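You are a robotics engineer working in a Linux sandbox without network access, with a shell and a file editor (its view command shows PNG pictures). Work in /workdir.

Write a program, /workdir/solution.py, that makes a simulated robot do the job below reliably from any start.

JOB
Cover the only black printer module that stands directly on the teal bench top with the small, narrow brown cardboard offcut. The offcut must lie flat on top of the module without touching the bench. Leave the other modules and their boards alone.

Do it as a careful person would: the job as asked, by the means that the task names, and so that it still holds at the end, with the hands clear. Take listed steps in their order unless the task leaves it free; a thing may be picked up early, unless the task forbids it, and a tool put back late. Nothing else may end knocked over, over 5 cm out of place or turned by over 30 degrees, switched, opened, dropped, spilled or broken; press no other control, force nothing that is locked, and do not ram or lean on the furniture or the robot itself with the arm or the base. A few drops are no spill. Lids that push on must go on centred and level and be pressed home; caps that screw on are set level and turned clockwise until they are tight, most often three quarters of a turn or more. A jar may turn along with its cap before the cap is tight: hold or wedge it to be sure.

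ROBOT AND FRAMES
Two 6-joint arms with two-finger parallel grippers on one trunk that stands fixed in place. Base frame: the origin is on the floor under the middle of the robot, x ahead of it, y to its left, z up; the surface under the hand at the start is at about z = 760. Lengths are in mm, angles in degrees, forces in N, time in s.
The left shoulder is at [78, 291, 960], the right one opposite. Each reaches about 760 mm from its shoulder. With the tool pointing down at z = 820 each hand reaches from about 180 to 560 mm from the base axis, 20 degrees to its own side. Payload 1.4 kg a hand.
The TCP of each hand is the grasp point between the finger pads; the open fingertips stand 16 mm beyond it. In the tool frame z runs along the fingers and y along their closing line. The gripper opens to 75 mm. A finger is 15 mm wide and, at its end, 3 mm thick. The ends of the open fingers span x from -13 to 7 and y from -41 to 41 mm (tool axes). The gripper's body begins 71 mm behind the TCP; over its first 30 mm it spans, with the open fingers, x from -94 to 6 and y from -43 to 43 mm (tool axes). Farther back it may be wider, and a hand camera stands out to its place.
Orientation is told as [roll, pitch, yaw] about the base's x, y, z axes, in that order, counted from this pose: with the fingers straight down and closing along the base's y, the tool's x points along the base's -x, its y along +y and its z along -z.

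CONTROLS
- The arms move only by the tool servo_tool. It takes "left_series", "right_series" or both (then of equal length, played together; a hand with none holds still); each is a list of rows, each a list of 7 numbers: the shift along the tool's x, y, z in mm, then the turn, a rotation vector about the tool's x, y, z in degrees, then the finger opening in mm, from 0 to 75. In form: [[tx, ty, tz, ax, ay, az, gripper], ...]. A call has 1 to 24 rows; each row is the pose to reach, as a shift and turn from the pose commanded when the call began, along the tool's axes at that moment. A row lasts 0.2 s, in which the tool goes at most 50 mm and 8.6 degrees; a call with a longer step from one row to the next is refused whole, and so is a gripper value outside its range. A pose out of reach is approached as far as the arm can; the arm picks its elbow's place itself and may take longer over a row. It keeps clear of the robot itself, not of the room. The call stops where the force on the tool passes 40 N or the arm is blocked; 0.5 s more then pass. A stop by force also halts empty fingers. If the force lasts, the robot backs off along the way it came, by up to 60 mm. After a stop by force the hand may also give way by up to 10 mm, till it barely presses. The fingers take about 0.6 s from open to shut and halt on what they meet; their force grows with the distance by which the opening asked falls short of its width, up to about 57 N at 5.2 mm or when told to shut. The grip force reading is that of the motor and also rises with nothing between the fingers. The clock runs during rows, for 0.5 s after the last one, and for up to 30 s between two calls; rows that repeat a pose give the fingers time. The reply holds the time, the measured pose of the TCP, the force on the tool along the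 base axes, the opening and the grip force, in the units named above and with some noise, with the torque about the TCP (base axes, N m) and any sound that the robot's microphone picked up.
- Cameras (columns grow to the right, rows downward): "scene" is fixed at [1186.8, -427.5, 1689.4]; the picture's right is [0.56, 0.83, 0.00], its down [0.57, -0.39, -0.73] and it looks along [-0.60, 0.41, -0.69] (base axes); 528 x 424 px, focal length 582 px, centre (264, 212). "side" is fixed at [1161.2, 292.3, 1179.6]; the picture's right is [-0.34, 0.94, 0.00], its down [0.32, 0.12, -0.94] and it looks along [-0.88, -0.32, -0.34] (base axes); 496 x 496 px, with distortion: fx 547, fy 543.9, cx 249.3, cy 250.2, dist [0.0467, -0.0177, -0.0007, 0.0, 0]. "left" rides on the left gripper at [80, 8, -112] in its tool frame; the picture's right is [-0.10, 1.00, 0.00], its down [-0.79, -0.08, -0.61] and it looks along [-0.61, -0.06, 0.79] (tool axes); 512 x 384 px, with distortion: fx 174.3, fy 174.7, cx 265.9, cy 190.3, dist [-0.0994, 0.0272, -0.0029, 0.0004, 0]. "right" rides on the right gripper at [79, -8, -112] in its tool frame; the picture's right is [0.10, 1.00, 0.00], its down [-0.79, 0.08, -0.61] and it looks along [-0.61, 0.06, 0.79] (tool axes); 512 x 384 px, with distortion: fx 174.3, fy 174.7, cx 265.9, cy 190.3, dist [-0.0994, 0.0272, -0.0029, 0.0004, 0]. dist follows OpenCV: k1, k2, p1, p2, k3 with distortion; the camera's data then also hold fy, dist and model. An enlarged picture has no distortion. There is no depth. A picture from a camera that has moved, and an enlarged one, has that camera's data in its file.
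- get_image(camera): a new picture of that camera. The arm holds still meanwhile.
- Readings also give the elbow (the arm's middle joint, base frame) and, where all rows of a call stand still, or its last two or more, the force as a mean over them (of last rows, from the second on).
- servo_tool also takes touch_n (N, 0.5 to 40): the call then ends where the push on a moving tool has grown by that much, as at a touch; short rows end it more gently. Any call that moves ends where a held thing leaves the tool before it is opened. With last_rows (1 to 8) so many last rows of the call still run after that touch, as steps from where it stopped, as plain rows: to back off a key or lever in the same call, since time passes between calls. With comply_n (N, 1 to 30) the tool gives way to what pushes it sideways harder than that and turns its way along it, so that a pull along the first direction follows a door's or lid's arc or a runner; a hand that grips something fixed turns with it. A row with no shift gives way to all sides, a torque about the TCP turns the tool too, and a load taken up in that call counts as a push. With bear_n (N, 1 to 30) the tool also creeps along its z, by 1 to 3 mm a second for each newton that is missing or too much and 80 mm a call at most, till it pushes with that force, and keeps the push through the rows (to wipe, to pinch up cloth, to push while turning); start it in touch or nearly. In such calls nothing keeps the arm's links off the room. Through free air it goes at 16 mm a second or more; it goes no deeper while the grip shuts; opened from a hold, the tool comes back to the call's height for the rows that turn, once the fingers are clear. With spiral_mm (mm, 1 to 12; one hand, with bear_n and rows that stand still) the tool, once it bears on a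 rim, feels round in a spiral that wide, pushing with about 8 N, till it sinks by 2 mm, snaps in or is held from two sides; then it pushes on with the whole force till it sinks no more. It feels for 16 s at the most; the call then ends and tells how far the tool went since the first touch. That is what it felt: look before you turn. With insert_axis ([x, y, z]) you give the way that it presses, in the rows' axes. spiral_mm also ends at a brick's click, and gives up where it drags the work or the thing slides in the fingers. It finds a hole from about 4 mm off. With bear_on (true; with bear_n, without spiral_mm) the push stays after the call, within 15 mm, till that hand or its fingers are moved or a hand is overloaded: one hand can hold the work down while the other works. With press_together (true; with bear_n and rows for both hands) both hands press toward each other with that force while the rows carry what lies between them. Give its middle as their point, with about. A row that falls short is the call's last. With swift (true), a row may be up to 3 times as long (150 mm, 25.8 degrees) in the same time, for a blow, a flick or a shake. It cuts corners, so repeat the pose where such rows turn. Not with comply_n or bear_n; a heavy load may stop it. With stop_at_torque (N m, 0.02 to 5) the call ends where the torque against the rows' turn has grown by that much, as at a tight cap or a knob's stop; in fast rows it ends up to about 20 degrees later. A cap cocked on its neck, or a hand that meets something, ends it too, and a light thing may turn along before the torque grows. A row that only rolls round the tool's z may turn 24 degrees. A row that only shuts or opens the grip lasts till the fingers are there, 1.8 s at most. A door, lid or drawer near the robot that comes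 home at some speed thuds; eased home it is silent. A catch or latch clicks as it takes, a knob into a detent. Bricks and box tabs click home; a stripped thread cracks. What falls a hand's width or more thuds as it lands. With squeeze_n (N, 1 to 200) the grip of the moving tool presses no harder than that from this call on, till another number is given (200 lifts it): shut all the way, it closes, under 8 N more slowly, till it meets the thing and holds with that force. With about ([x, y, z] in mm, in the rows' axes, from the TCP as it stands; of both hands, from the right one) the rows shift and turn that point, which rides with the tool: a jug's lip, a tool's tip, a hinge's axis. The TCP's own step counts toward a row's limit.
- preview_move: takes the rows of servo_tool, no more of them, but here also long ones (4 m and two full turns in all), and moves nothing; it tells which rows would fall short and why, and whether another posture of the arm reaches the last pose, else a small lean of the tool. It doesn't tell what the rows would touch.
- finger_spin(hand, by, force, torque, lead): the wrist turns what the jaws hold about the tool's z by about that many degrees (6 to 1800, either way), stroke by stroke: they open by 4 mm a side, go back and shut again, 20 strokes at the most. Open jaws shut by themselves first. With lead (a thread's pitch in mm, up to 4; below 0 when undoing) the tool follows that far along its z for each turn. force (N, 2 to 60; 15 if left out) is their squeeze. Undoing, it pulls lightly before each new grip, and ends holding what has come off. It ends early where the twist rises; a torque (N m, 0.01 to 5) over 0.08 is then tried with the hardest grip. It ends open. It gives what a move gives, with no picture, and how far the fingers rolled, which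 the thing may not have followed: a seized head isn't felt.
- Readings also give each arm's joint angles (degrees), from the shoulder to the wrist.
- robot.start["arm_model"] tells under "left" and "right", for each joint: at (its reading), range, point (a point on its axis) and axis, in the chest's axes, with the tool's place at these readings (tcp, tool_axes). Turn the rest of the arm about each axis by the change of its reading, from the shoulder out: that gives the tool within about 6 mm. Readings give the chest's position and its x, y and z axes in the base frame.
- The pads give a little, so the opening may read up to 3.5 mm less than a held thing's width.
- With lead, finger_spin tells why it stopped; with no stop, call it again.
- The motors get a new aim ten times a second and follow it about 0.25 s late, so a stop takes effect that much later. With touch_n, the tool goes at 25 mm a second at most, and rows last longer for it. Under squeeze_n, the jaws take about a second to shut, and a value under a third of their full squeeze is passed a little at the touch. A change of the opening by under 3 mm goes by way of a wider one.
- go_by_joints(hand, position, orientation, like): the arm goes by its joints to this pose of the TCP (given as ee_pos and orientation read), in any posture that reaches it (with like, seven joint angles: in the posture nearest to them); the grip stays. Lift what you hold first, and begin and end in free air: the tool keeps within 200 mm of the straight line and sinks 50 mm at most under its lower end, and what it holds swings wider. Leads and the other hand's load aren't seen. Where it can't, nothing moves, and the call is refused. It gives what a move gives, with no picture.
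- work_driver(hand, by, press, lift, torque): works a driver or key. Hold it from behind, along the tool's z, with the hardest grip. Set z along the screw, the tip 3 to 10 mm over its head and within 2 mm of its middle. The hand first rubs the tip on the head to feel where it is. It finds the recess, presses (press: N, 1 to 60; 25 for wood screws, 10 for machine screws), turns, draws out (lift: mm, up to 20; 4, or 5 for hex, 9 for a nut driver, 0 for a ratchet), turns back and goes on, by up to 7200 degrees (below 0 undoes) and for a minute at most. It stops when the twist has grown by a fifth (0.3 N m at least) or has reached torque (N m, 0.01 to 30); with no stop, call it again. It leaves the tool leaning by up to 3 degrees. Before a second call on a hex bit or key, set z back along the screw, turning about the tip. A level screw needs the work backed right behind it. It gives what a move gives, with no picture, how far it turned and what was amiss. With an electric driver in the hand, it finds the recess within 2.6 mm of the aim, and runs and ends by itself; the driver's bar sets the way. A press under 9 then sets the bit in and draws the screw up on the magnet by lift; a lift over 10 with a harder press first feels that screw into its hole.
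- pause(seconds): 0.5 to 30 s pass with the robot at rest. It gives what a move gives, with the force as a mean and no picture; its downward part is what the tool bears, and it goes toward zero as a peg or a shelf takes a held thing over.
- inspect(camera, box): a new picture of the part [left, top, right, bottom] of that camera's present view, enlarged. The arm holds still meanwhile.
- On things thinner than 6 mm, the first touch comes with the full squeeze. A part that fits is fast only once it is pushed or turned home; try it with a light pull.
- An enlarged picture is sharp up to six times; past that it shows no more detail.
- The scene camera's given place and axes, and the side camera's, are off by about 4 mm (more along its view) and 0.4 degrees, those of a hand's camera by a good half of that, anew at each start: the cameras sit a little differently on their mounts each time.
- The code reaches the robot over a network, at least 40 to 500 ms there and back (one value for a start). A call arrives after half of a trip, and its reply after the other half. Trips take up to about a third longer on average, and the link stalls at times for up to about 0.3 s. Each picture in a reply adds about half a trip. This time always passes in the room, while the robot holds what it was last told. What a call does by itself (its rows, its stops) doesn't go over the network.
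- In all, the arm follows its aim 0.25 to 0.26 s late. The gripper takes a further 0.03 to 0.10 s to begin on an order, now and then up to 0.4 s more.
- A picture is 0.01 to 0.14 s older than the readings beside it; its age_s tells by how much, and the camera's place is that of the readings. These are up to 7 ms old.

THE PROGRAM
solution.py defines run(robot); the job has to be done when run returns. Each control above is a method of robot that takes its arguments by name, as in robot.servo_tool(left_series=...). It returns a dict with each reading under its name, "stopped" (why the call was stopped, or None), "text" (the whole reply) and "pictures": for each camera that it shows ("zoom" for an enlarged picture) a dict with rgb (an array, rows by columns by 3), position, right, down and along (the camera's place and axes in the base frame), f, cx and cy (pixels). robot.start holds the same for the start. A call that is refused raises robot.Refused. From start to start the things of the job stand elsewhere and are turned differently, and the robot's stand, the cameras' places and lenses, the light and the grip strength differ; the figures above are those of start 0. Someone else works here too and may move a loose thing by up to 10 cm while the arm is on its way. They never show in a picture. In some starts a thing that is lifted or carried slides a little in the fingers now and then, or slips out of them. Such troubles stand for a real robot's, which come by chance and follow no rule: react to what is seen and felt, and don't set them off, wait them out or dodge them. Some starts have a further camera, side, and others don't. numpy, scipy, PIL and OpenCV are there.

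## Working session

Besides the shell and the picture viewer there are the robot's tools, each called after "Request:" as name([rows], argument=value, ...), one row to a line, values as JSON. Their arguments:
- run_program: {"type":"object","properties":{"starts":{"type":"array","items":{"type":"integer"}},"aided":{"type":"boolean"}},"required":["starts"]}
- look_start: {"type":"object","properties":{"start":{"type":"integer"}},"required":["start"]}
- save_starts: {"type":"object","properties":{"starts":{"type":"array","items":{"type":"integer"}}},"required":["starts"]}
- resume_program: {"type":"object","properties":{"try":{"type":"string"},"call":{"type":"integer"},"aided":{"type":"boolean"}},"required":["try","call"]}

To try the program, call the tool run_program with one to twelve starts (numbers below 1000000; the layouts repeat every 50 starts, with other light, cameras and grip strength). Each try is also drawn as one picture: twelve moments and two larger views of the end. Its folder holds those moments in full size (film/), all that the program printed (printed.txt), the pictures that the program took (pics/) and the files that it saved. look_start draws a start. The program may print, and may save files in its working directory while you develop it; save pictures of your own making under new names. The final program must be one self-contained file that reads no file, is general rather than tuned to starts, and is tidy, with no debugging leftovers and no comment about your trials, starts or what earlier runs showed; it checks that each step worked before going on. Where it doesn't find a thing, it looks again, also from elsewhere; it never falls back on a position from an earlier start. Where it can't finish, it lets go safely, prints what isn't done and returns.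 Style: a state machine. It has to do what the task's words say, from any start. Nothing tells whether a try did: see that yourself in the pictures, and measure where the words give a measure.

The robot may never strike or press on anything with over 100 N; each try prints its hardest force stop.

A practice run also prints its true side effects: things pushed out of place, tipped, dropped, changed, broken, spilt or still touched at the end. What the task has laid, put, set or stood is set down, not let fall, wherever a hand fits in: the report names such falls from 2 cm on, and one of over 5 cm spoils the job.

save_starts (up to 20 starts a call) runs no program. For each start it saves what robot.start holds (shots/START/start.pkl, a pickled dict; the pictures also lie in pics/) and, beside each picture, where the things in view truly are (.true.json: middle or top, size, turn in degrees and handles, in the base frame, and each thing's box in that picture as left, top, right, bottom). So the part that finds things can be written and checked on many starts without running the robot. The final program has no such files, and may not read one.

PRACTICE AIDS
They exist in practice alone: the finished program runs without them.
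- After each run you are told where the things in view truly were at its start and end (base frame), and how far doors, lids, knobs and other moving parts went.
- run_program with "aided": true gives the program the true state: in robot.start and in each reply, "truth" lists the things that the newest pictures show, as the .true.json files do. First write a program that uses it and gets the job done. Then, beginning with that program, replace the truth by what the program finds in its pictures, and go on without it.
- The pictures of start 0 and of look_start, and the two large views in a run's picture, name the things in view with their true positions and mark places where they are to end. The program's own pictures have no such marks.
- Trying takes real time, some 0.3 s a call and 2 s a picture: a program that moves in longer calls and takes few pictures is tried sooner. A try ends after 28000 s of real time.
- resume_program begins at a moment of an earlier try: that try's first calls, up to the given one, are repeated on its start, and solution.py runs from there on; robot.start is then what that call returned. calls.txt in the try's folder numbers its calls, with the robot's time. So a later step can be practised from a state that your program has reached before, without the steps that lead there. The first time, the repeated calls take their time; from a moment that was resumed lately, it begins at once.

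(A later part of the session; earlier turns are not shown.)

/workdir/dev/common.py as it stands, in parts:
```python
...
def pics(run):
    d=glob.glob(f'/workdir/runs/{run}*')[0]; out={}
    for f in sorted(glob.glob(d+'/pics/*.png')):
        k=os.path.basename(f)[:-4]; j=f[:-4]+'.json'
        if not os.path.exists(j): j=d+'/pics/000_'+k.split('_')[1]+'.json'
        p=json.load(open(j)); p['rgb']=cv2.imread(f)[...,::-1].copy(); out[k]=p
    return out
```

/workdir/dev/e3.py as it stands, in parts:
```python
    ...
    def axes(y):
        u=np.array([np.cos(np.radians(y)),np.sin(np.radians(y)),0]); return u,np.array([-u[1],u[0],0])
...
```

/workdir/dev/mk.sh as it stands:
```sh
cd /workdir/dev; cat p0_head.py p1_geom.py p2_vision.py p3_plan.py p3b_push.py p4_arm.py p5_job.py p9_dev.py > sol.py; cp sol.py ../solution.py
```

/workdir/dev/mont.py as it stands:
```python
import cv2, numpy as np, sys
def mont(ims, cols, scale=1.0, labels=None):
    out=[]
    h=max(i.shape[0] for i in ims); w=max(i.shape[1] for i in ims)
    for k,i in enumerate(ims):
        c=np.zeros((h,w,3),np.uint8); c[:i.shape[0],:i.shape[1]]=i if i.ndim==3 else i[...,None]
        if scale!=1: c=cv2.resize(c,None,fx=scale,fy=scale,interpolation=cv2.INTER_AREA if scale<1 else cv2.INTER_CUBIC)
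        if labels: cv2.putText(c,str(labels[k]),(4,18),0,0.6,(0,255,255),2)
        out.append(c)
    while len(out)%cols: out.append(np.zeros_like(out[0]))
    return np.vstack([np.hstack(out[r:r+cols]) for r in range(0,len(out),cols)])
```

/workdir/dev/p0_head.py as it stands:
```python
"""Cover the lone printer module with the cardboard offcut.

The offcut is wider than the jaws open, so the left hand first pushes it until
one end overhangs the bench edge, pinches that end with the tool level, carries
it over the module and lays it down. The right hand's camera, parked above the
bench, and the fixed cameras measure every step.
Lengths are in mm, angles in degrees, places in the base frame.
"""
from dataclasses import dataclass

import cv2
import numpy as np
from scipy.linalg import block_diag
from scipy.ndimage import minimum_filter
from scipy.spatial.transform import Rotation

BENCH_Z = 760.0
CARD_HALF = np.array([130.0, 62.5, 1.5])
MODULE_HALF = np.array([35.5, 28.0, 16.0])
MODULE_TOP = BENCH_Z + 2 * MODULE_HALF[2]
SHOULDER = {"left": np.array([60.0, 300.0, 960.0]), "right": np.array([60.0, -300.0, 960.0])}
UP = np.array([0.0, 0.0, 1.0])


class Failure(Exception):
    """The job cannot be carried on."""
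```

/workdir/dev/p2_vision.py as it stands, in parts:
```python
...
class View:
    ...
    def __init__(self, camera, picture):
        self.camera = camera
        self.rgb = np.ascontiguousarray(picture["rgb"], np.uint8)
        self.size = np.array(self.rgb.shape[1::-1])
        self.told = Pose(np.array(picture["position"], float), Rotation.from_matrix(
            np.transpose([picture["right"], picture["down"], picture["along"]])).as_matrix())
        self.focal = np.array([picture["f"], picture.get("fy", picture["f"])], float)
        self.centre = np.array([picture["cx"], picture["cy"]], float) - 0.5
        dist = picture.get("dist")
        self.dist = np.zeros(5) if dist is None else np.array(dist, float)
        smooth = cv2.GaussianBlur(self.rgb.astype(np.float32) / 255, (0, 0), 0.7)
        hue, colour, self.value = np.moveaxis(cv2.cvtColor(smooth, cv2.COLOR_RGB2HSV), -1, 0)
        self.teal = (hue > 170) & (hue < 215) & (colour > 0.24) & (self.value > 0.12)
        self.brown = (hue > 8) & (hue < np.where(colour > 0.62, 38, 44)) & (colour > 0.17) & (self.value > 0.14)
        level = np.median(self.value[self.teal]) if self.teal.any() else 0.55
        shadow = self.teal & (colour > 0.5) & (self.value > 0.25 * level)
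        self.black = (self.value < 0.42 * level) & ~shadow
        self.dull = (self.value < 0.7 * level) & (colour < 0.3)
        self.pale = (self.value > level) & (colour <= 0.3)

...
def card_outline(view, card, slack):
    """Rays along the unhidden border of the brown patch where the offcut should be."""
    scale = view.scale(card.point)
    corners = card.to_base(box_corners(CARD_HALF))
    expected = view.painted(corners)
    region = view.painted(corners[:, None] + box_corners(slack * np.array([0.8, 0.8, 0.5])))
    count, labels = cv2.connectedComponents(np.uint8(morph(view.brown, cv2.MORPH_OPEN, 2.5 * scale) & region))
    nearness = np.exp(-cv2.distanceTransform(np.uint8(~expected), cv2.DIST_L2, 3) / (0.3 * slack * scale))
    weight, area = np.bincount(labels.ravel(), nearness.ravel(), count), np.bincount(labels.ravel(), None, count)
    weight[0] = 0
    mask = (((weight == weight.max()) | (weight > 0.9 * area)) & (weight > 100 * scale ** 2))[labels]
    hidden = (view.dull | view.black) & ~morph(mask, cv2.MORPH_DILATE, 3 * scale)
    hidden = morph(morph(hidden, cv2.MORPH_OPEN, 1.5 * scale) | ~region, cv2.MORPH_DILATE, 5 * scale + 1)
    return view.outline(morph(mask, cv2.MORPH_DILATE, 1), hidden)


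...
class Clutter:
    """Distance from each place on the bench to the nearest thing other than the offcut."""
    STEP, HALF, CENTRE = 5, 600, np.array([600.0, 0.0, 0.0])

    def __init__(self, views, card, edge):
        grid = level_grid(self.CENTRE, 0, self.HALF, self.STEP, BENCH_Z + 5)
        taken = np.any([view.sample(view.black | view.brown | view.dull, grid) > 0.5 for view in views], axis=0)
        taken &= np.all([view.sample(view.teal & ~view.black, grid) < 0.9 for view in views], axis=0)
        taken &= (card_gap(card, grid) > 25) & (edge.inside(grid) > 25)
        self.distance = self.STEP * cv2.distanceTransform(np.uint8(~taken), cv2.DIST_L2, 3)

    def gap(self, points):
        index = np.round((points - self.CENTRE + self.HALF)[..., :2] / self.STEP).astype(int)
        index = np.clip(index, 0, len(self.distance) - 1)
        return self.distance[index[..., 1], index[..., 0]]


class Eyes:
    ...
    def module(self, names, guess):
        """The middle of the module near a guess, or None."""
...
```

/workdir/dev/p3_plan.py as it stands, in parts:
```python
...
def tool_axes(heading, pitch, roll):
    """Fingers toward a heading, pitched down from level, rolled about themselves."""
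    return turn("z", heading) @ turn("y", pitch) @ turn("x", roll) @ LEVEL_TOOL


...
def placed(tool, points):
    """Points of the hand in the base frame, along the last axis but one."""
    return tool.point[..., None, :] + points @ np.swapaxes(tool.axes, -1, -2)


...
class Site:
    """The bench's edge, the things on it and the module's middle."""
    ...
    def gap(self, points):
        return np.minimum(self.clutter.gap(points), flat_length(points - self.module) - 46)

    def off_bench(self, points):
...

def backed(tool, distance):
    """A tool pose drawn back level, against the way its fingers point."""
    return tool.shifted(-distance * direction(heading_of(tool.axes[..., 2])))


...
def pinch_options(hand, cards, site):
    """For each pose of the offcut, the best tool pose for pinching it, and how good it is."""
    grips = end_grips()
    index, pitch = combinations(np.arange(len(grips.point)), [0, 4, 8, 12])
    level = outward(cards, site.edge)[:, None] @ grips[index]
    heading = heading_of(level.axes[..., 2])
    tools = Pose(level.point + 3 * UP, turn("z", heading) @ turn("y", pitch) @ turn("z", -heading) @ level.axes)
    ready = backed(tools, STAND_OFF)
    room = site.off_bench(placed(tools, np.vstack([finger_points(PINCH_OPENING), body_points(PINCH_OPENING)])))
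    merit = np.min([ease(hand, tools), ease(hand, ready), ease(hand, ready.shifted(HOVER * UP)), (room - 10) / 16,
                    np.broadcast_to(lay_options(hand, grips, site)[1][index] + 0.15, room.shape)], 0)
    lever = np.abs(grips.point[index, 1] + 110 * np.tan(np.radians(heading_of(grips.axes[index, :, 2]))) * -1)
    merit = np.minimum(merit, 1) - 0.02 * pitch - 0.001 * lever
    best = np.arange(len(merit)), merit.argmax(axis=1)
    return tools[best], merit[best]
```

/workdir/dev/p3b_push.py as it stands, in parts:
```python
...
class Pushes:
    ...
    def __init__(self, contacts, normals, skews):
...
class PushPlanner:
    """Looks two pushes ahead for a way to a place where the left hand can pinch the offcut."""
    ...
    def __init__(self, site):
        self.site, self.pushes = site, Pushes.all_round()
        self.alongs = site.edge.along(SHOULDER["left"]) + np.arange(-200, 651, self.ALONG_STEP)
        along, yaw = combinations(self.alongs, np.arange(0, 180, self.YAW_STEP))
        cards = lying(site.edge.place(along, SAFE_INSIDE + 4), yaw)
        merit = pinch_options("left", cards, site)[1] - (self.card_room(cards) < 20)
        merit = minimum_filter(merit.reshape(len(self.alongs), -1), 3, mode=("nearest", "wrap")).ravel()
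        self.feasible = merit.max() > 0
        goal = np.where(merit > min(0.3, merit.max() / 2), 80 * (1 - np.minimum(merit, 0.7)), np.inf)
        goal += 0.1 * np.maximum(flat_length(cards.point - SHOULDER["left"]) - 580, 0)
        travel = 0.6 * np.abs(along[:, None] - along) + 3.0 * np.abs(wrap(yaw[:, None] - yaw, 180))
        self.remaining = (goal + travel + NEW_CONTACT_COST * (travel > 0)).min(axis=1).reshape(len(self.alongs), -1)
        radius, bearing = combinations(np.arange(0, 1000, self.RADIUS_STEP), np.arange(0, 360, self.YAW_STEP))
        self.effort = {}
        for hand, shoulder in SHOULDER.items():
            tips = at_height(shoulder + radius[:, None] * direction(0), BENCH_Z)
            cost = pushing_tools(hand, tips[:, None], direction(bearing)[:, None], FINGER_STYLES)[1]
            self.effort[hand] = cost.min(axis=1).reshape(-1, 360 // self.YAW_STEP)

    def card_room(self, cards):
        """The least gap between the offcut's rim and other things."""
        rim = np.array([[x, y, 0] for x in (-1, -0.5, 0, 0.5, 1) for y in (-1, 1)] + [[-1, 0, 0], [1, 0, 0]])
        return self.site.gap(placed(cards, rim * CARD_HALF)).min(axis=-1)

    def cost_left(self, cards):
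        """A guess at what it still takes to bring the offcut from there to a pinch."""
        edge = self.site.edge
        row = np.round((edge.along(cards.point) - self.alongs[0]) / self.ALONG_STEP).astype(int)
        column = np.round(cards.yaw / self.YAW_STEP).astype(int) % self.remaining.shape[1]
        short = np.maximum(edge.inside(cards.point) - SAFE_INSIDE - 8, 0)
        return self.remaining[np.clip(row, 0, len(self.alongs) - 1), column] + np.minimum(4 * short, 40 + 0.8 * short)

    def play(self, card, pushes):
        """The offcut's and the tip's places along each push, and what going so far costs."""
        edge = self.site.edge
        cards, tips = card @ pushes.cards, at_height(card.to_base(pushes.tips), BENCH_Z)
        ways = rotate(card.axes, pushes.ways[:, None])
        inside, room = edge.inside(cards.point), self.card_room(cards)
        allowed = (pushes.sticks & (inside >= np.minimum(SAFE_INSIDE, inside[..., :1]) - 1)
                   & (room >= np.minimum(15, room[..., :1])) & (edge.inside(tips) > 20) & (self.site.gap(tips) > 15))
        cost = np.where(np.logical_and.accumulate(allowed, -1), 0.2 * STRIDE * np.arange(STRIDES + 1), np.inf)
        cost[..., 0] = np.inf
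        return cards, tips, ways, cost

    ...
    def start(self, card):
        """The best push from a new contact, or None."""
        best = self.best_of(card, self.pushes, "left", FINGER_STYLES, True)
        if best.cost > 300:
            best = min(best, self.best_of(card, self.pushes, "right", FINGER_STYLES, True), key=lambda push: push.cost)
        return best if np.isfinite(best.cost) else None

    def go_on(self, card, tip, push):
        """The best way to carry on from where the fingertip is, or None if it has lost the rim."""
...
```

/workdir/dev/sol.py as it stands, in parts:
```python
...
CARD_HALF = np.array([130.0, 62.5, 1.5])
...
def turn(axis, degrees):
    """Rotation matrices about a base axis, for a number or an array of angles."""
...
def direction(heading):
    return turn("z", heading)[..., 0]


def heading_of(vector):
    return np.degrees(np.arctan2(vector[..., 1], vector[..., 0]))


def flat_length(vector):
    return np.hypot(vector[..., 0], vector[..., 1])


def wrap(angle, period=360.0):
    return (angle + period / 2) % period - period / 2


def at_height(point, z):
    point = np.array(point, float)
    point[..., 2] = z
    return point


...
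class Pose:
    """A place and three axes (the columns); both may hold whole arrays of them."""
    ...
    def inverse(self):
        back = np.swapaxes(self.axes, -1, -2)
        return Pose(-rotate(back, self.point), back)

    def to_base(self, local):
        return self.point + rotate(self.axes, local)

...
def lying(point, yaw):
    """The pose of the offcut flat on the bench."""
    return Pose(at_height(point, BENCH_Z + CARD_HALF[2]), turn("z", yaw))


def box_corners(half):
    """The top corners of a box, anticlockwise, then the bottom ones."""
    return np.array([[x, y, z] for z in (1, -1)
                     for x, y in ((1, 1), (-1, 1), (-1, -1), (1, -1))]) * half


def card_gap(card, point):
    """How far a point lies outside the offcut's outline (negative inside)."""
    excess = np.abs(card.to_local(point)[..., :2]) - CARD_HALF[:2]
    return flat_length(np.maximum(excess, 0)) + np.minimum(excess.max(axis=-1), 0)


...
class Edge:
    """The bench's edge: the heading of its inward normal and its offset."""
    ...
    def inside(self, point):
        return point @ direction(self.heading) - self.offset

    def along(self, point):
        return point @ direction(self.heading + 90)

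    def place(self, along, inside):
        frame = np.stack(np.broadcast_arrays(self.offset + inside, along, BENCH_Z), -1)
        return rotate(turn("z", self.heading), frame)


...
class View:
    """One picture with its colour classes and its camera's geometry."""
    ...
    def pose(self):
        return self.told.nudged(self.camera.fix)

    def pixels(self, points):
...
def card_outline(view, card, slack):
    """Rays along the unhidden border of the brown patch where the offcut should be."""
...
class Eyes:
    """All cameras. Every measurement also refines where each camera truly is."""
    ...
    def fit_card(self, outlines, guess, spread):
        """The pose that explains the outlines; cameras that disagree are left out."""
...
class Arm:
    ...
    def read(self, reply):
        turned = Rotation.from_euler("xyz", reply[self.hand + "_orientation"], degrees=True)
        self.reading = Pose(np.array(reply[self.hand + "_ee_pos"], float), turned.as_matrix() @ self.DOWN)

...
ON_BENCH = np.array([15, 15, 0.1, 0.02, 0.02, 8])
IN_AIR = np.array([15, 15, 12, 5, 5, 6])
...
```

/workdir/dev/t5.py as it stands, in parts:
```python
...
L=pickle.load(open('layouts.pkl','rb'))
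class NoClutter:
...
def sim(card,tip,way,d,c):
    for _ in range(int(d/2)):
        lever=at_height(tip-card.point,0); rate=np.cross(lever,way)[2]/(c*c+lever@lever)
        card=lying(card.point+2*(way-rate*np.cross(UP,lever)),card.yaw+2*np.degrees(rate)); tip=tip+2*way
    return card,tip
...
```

View /workdir/dev/m.png

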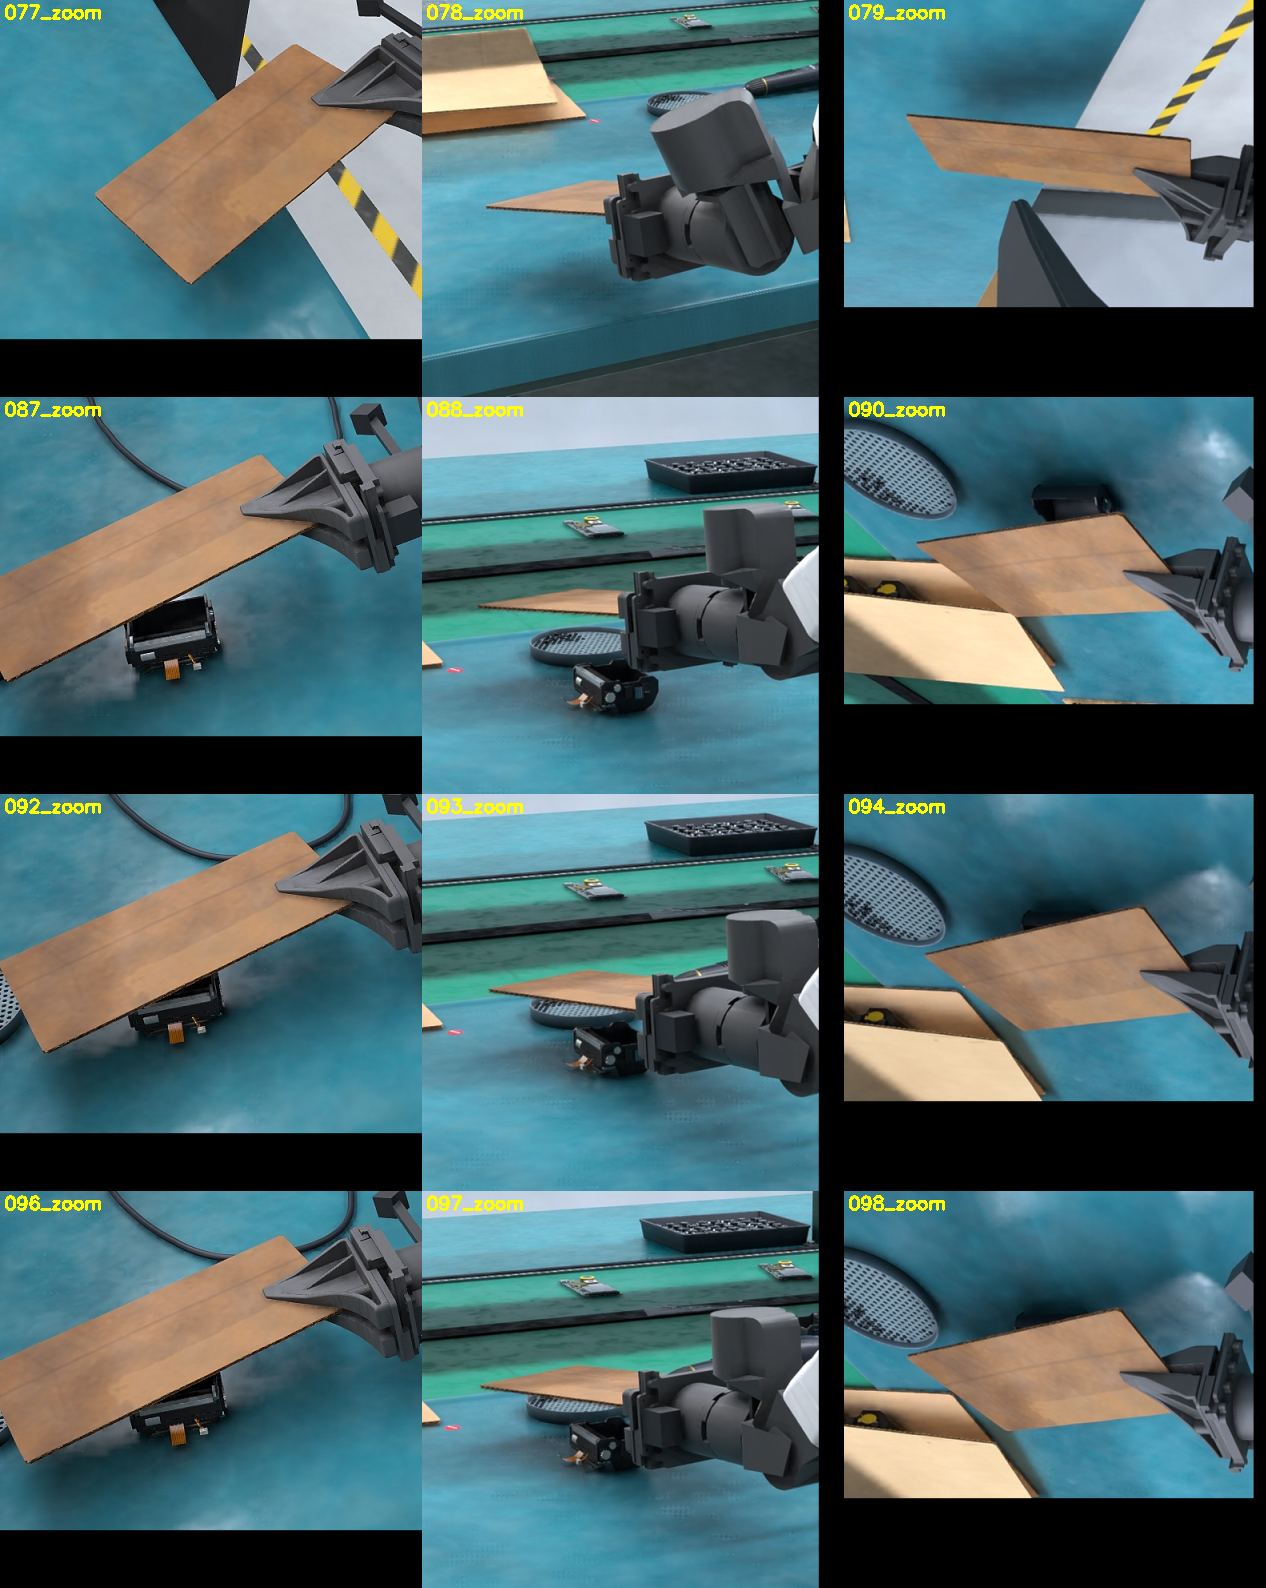

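```bash
cd /workdir/dev; cat > t8.py <<'E'
from common import *
exec(open('sol.py').read().split('# DEV hooks')[0])
np.set_printoptions(precision=1, suppress=True, linewidth=200)
P=pics('016_start16')
class R: start={'pictures':dict.fromkeys(['scene','side','right','left'])}
E=Eyes(R)
def fit(keys,guess,spread,show=False):
    outs=[]
    for n,k in zip(['scene','side','right'],keys):
        v=View(E.cameras[n],P[k+'_zoom']); sl=15+1.5*spread[:3].max()+(0 if E.cameras[n].aligned else 80)
        outs.append((v,card_outline(v,guess,sl)))
    c=E.fit_card(outs,guess,spread); print(keys,c.point,c.yaw,c.tilt,[len(r) for v,r in outs])
    if show:
        ims=[]
        for v,r in outs:
            im=v.rgb[...,::-1].copy()
            for p in v.pixels(v.pose.to_base(r*500)): cv2.circle(im,tuple(np.int32(p)),2,(0,0,255),-1)
            for cc,col in ((guess,(255,0,0)),(c,(0,255,0))): cv2.polylines(im,[np.int32(v.pixels(cc.to_base(box_corners(CARD_HALF)[:4])))],True,col)
            ims.append(im)
        cv2.imwrite('m.png',mont(ims,3,1,keys))
    return c
fit(['037','038','039'],lying(np.array([581.7,161.9,0]),181),ON_BENCH)
fit(['042','043','044'],lying(np.array([587,179.5,0]),177),ON_BENCH)
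fit(['068','069','070'],lying(np.array([607.3,255,0]),157),ON_BENCH)
c=fit(['077','078','079'],Pose(np.array([604,252,857.]),turn('z',-24)@turn('y',12)),IN_AIR)
c=fit(['087','088','090'],Pose(np.array([715.4,-207,865.8]),turn('z',-25)@turn('y',6)),IN_AIR,True)
E
OMP_NUM_THREADS=1 python3 t8.py
```

```text
['037', '038', '039'] [581.8 160.8 761.5] -178.95297841704132 0.001236326148627985 [189, 186, 175]
['042', '043', '044'] [587.6 179.5 761.5] 176.93369452128556 0.0006942182566869332 [175, 178, 303]
['068', '069', '070'] [609.4 255.9 761.5] 156.57158670901285 0.0018655634052004578 [169, 170, 199]
['077', '078', '079'] [604.3 253.7 852.7] -23.707534545744608 13.047440130952516 [209, 278, 194]
['087', '088', '090'] [ 734.4 -213.1  852.7] -26.522591242933217 8.672425994906414 [183, 162, 199]
```

View /workdir/dev/m.png

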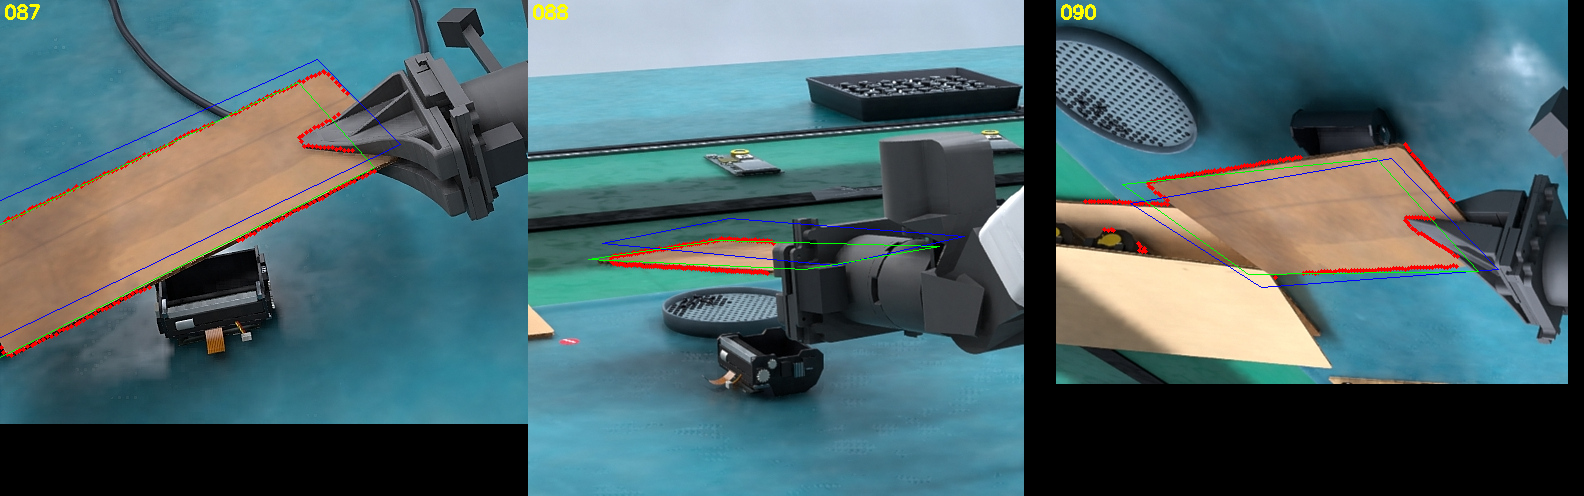

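```bash
cd /workdir/dev; python3 - <<'E'
s=open('p2_vision.py').read()
s=s.replace("""        self.brown = (hue > 8) & (hue < np.where(colour > 0.62, 38, 44)) & (colour > 0.17) & (self.value > 0.14)
""","""        self.brown = (hue > 8) & (hue < np.where(colour > 0.62, 38, 44)) & (colour > 0.17) & (value > 0.14)
""")
s=s.replace("hue, colour, self.value = np","hue, colour, value = np").replace("self.value","value")
s=s.replace("""        self.pale = (value > level) & (colour <= 0.3)
""","""        self.grey = (value <= level) & (colour < 0.24)
        self.pale = (value > level) & (colour <= 0.3)
""")
s=s.replace("hidden = (view.dull | view.black) & ~morph","hidden = (view.grey | view.dull | view.black) & ~morph")
open('p2_vision.py','w').write(s)
E
grep -n "\.value" p*.py; sh mk.sh; OMP_NUM_THREADS=1 python3 t8.py
```

```text
p2_vision.py:388:        start = np.concatenate([np.zeros(6)] + [camera.fix for camera in self.cameras.values()])
['037', '038', '039'] [581.8 160.8 761.5] -178.9528140951177 0.0012349094289401778 [188, 186, 175]
['042', '043', '044'] [587.6 179.5 761.5] 176.93374603369355 0.0006941946312761915 [175, 178, 303]
['068', '069', '070'] [609.4 255.9 761.5] 156.5703288002355 0.001789031695144088 [169, 236, 199]
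['077', '078', '079'] [604.3 253.7 852.7] -23.693661083045313 13.045172847681442 [198, 278, 191]
['087', '088', '090'] [ 716.4 -204.2  855.2] -24.88299433157166 7.931150028184622 [201, 160, 180]
```

View /workdir/dev/m.png

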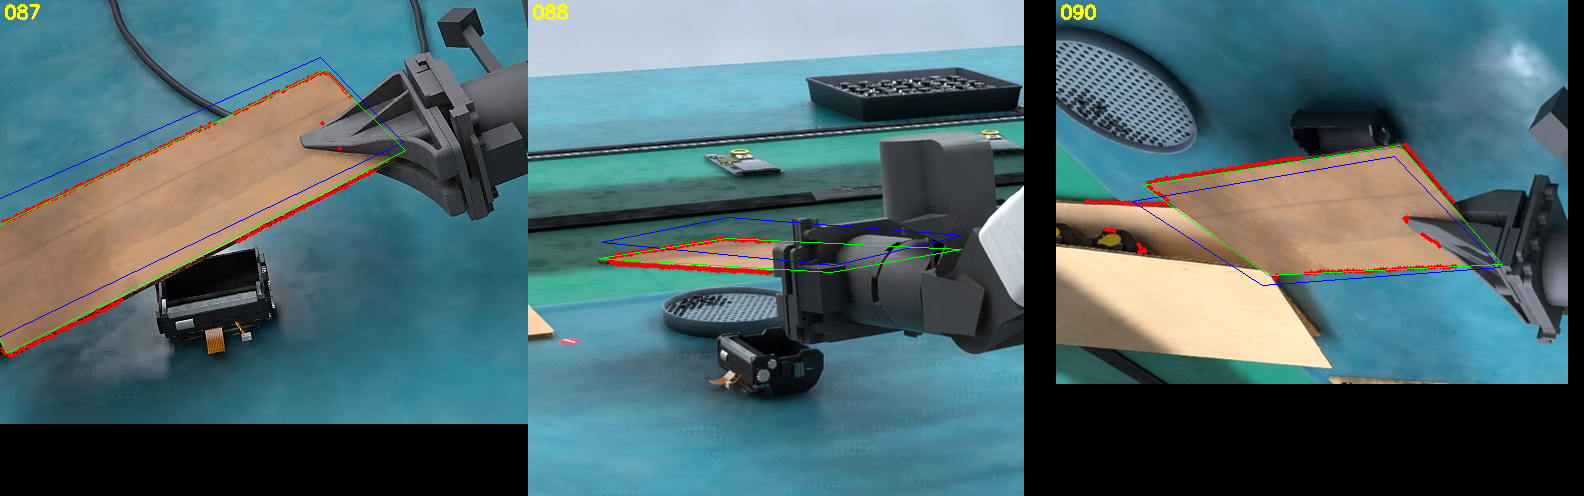

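```bash
cd /workdir/dev; python3 - <<'E'
s=open('p2_vision.py').read()
s=s.replace('''nearest thing other than the offcut."""''','''nearest thing, save offcut and module."""''')
s=s.replace("def __init__(self, views, card, edge):","def __init__(self, views, card, module, edge):")
s=s.replace("taken &= (card_gap(card, grid) > 25) & (edge.inside(grid) > 25)","taken &= (card_gap(card, grid) > 25) & (flat_length(grid - module) > 75) & (edge.inside(grid) > 25)")
open('p2_vision.py','w').write(s)

s=open('p0_head.py').read()
s=s.replace("MODULE_TOP =","MODULE_RADIUS = 46.0\nMODULE_TOP =")
open('p0_head.py','w').write(s)

s=open('p3_plan.py').read()
s=s.replace("flat_length(points - self.module) - 46)\n","""flat_length(points - self.module) - MODULE_RADIUS)

    def card_room(self, cards):
        \"\"\"The least gap between the offcut and other things; negative over the module.\"\"\"
        rim = np.array([[x, y, 0] for x in (-1, -0.5, 0, 0.5, 1) for y in (-1, 1)] + [[-1, 0, 0], [1, 0, 0]])
        return np.minimum(self.clutter.gap(placed(cards, rim * CARD_HALF)).min(axis=-1),
                          card_gap(cards, self.module) - MODULE_RADIUS)
""")
s=s.replace("""    lever = np.abs(grips.point[index, 1] + 110 * np.tan(np.radians(heading_of(grips.axes[index, :, 2]))) * -1)
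    merit = np.minimum(merit, 1) - 0.02 * pitch - 0.001 * lever
""","""    merit = np.minimum(merit, 1) - 0.02 * pitch - 0.001 * np.abs(grips.inverse().point[index, 0])
""")
s=s.replace('''def backed(tool, distance):''','''def squared(grip):
    """A tool pose in the offcut's frame, as it is once the shut pads lie flat on the offcut."""
    return Pose(at_height(grip.point, 0), tool_axes(heading_of(grip.axes[:, 2]), 0, 90 * np.sign(grip.axes[2, 1])))


def backed(tool, distance):''')
open('p3_plan.py','w').write(s)

s=open('p3b_push.py').read()
a=s.index("    def card_room(self, cards):"); b=s.index("    def cost_left(")
s=s[:a]+s[b:]
s=s.replace("(self.card_room(cards) < 20)","(site.card_room(cards) < 20)").replace("self.card_room(cards)","self.site.card_room(cards)")
s=s.replace("        self.feasible = merit.max() > 0\n","")
s=s.replace("(room >= np.minimum(15, room[..., :1]))","(room >= np.minimum(15, room[..., :1] - 2))")
open('p3b_push.py','w').write(s)
E
sh mk.sh; cat > t9.py <<'E'
exec(open('t5.py').read().split('for i in eval')[0])
from multiprocessing import Pool
def one(a):
    i,kind,seed=a; r=np.random.default_rng(seed)
    p,yaw,mod,off=L[i]; site=Site(Edge(-45,off),NoClutter(),mod); P=PushPlanner(site)
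    if kind=='edge': card=lying(site.edge.place(r.uniform(450,760),r.uniform(15,50)),135+r.uniform(-90,90))
    if kind=='mod': card=lying(mod+np.append(r.uniform(-110,110,2),0),r.uniform(0,180))
    if kind=='way':
        h=r.uniform(heading_of(mod-SHOULDER['left']),0); card=lying(SHOULDER['left']+direction(h)*r.uniform(600,820),h+r.uniform(-40,40))
    if kind=='shift':
        while True:
            card=lying(p+direction(r.uniform(0,360))*r.uniform(50,100),yaw+r.uniform(-30,30))
            if site.edge.inside(card.point)>30: break
    st=lambda c:'(%d,%d,%d)'%(site.edge.along(c.point),site.edge.inside(c.point),wrap(c.yaw-135,180))
    s=st(card); push=None; n=0; ok=False
    while n<50:
        m=pinch_options('left',card[None],site)[1][0]
        if m>0.5: break
        n+=1; new=P.start(card); on=P.go_on(card,tip,push) if push else None
        push=on if on and (not new or on.cost<new.cost+10) else new
        if push is None: s+=' NONE'; break
        if push.fresh: tip=push.contact; s+=' %s'%(push.hand[0])
        card,tip=sim(card,tip,push.way,min(push.length,50),120); s+='.'
    return '%s %d %s %s m%.2f %s'%(kind,i,s,st(card),m,'' if m>0 else 'weak' if m>-.3 else 'FAIL')
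with Pool(int(sys.argv[3])) as pool:
    for l in pool.imap(one,[(i%30,k,i) for k in sys.argv[1].split(',') for i in eval(sys.argv[2])]): print(l,flush=True)
E
nproc; time OMP_NUM_THREADS=1 python3 t9.py edge,mod "range(0,24)" $(nproc)
```

```text
2
edge 0 (647,24,-82) l...... l..... l. l. l. NONE (801,22,-75) m-11.50 FAIL
edge 1 (608,48,-64) l.. l...... l. NONE (701,47,-52) m0.22 
edge 2 (531,25,56) NONE (531,25,56) m-0.28 weak
edge 3 (476,23,54) NONE (476,23,54) m-0.99 FAIL
edge 4 (742,32,85) l... l.. l...... NONE (851,26,81) m0.36 
edge 5 (699,43,2) (699,43,2) m0.85 
edge 6 (616,27,-23) (616,27,-23) m0.71 
edge 7 (643,46,49) (643,46,49) m0.78 
edge 8 (551,49,-32) (551,49,-32) m0.70 
edge 9 (719,25,18) (719,25,18) m0.82 
edge 10 (746,22,59) (746,22,59) m0.74 
edge 11 (489,32,18) l... (618,41,19) m0.72 
edge 12 (527,48,-55) (527,48,-55) m0.57 
edge 13 (718,44,55) (718,44,55) m0.71 
edge 14 (707,27,36) (707,27,36) m0.75 
edge 15 (664,43,-28) (664,43,-28) m0.86 
edge 16 (625,30,-73) l... l... l..... NONE (760,23,-63) m-1.83 FAIL
edge 17 (711,20,10) (711,20,10) m0.82 
edge 18 (573,40,-39) (573,40,-39) m0.68 
edge 19 (580,47,-40) (580,47,-40) m0.69 
edge 20 (536,31,-68) l..... NONE (633,27,-61) m-0.80 FAIL
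edge 21 (692,36,37) (692,36,37) m0.75 
edge 22 (563,21,-74) l........ l.. NONE (694,16,-60) m-0.63 FAIL
edge 23 (665,37,-66) l.... l... NONE (731,31,-61) m-1.99 FAIL
mod 0 (314,423,52) l.. r. r...... r.... r. r. r. r. r. r. r. r. r. r.. r. r. r. r.. r... r.. r... NONE (484,501,26) m-3.02 FAIL
mod 1 (333,295,70) l... l.... l.... (708,59,14) m0.84 
mod 2 (101,292,11) r... l..... l. l..... (600,51,12) m0.76 
mod 3 (265,288,9) r... l....... (564,69,11) m0.72 
mod 4 (459,460,40) NONE (459,460,40) m-3.02 FAIL
mod 5 (368,441,-42) l..... r. l. l. l..... l. r. r. l. r. l. r. r. r. r. r........ r.. NONE (347,560,-22) m-3.03 FAIL
mod 6 (216,316,-68) r... l.. r. l. l..... (661,69,-40) m0.77 
mod 7 (479,369,4) l.... NONE (525,359,-16) m-3.02 FAIL
mod 8 (240,179,-77) l...... l.. (576,68,-44) m0.69 
mod 9 (394,414,-26) r.. l.... l....... l.... l.. l. l.. r. l.... l. l.... r. l. l. l... l... r. l. l..... r. l. (494,369,-31) m-3.02 FAIL
mod 10 (331,522,14) r.. r. r. r. r. NONE (410,499,9) m-3.02 FAIL
mod 11 (180,267,-26) r... l........ (607,51,-9) m0.66 
mod 12 (365,349,79) r... l... l... (645,68,21) m0.72 
mod 13 (384,303,10) r. l.. l...... (682,57,12) m0.84 
mod 14 (413,378,-8) r. l...... l....... l.... l. l..... r. l... l....... l.. r. l... l......... (478,415,-17) m-3.02 FAIL
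mod 15 (294,363,-73) r... l...... (558,65,-41) m0.61 
mod 16 (369,478,61) r................ r... NONE (412,567,86) m-5.82 FAIL
mod 17 (283,492,-34) r... l. l.... r.. l... l...... l........ l. l. r. l. l. l...... l. l. r........ r. NONE (399,507,-4) m-3.02 FAIL
mod 18 (332,349,-84) r... l....... (618,53,19) m0.72 
mod 19 (296,247,-85) l..... l..... (665,60,35) m0.75 
mod 20 (197,298,66) r. l.......... (595,51,15) m0.72 
mod 21 (373,312,-7) r.. l... l. l..... (670,56,16) m0.82 
mod 22 (222,379,60) l..... r... r..... r... NONE (314,481,52) m-3.04 FAIL
mod 23 (360,381,68) l.. r.. l..... l.... (743,53,20) m0.82 
real	5m38.146s
user	7m52.195s
sys	2m45.830s
```

```bash
cd /workdir
grep -il "opening\|grip" runs/*/printed.txt | head; tail -3 runs/016_start16/calls.txt; grep -h "move" runs/016_start16/log.txt | sed -n '22,40p' | cut -c1-220
```

```text
runs/003_start0/printed.txt
runs/004_start0/printed.txt
runs/005_start0/printed.txt
runs/011_start1/printed.txt
104 94.5 s get_image
105 94.7 s inspect
106 94.9 s inspect
   move left 59.3 [507.3 313.4 775.4] lag [ 3.4  2.3 15.8  0.2 -4.1 -1. ] F [-0.1, 1.0, 1.0] j [-23.2  64.9 119.4 -78.4  31.2  71.4]  
   move left 62.5 [502.9 309.3 881.2] lag [-1.  -1.8 -3.3 -0.3  0.4 -0.1] F [2.5, 0.9, -4.2] j [-22.7  38.1 128.7 -55.4  32.9  70. ]  
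   move left 68.8 [617.9 123.4 870.7] lag [-2.1  2.7  0.1  0.1 -0.2  0. ] F [-4.5, 1.4, 0.1] j [  5.6  52.1 103.6 -52.4  59.7  79.9]  
   move left 73.6 [ 616.  -146.4  882.3] lag [-0.4  2.   4.2  0.1 -0.4 -0.2] F [-8.6, 6.8, 5.0] j [ 34.4  70.2  68.7 -43.6  86.6  90.2]  
   move left 76.4 [ 596.7 -135.6  857.1] lag [ 3.5  1.3  6.1  0.3 -0.1  0.1] F [0.7, 0.2, 1.1] j [ 34.7  71.4  76.4 -54.9  87.2  90.5]  
   move left 78.5 [ 607.7 -142.8  855.9] lag [ 1.5  2.6  5.2  0.1 -0.6  0.2] F [-9.2, 5.9, 6.0] j [ 34.7  74.2  70.5 -51.9  87.3  90.9]  
   move left 80.7 [ 609.2 -145.   832.5] lag [ 0.6  1.3  3.   0.1 -0.2  0.1] F [-7.3, 5.5, 4.3] j [ 34.8  78.3  67.  -51.8  87.2  90.9]  
   move left 82.4 [ 610.8 -145.8  823.6] lag [ 1.8 -0.4  4.5 -0.2 -0.1  0.2] F [-5.9, 4.1, 4.3] j [ 34.8  80.3  65.  -51.9  87.3  90.9]  
   move left 86.6 [ 611.1 -146.5  823. ] lag [ 2.1 -1.1  3.9 -0.2 -0.1  0.1] F [-1.2, 2.0, 2.4] j [ 34.8  80.6  64.5 -51.7  87.3  90.9]  
   move left 88.8 [ 562.  -110.2  816. ] lag [ 0.5 -1.5 -3.1 -0.3 -0.4  0.3] F [4.4, -3.6, -3.5] j [ 34.7  72.3  88.5 -67.8  87.3  90.9]  
   move left 90.4 [ 561.5 -108.4  904.5] lag [-0.   0.3 -5.5 -0.1 -0.1  0.3] F [2.3, -2.0, -2.6] j [ 34.5  56.2  95.9 -58.6  87.2  90.8]  
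   move left 91.3 [ 561.5 -108.5  904.5] lag [-0.   0.2 -5.5 -0.1 -0.1  0.3] F [2.5, -2.6, -3.2] j [ 34.5  56.2  95.9 -58.6  87.2  90.8]  
   move left 93.9 [ 338.2  254.5 1129. ] lag [ 0.1  0.2 -2.   0.1  0.4  0.1] F [0.7, -1.1, -1.5] j [  1.8 -11.3  83.8  74.8  70.4 -27.3]  
```

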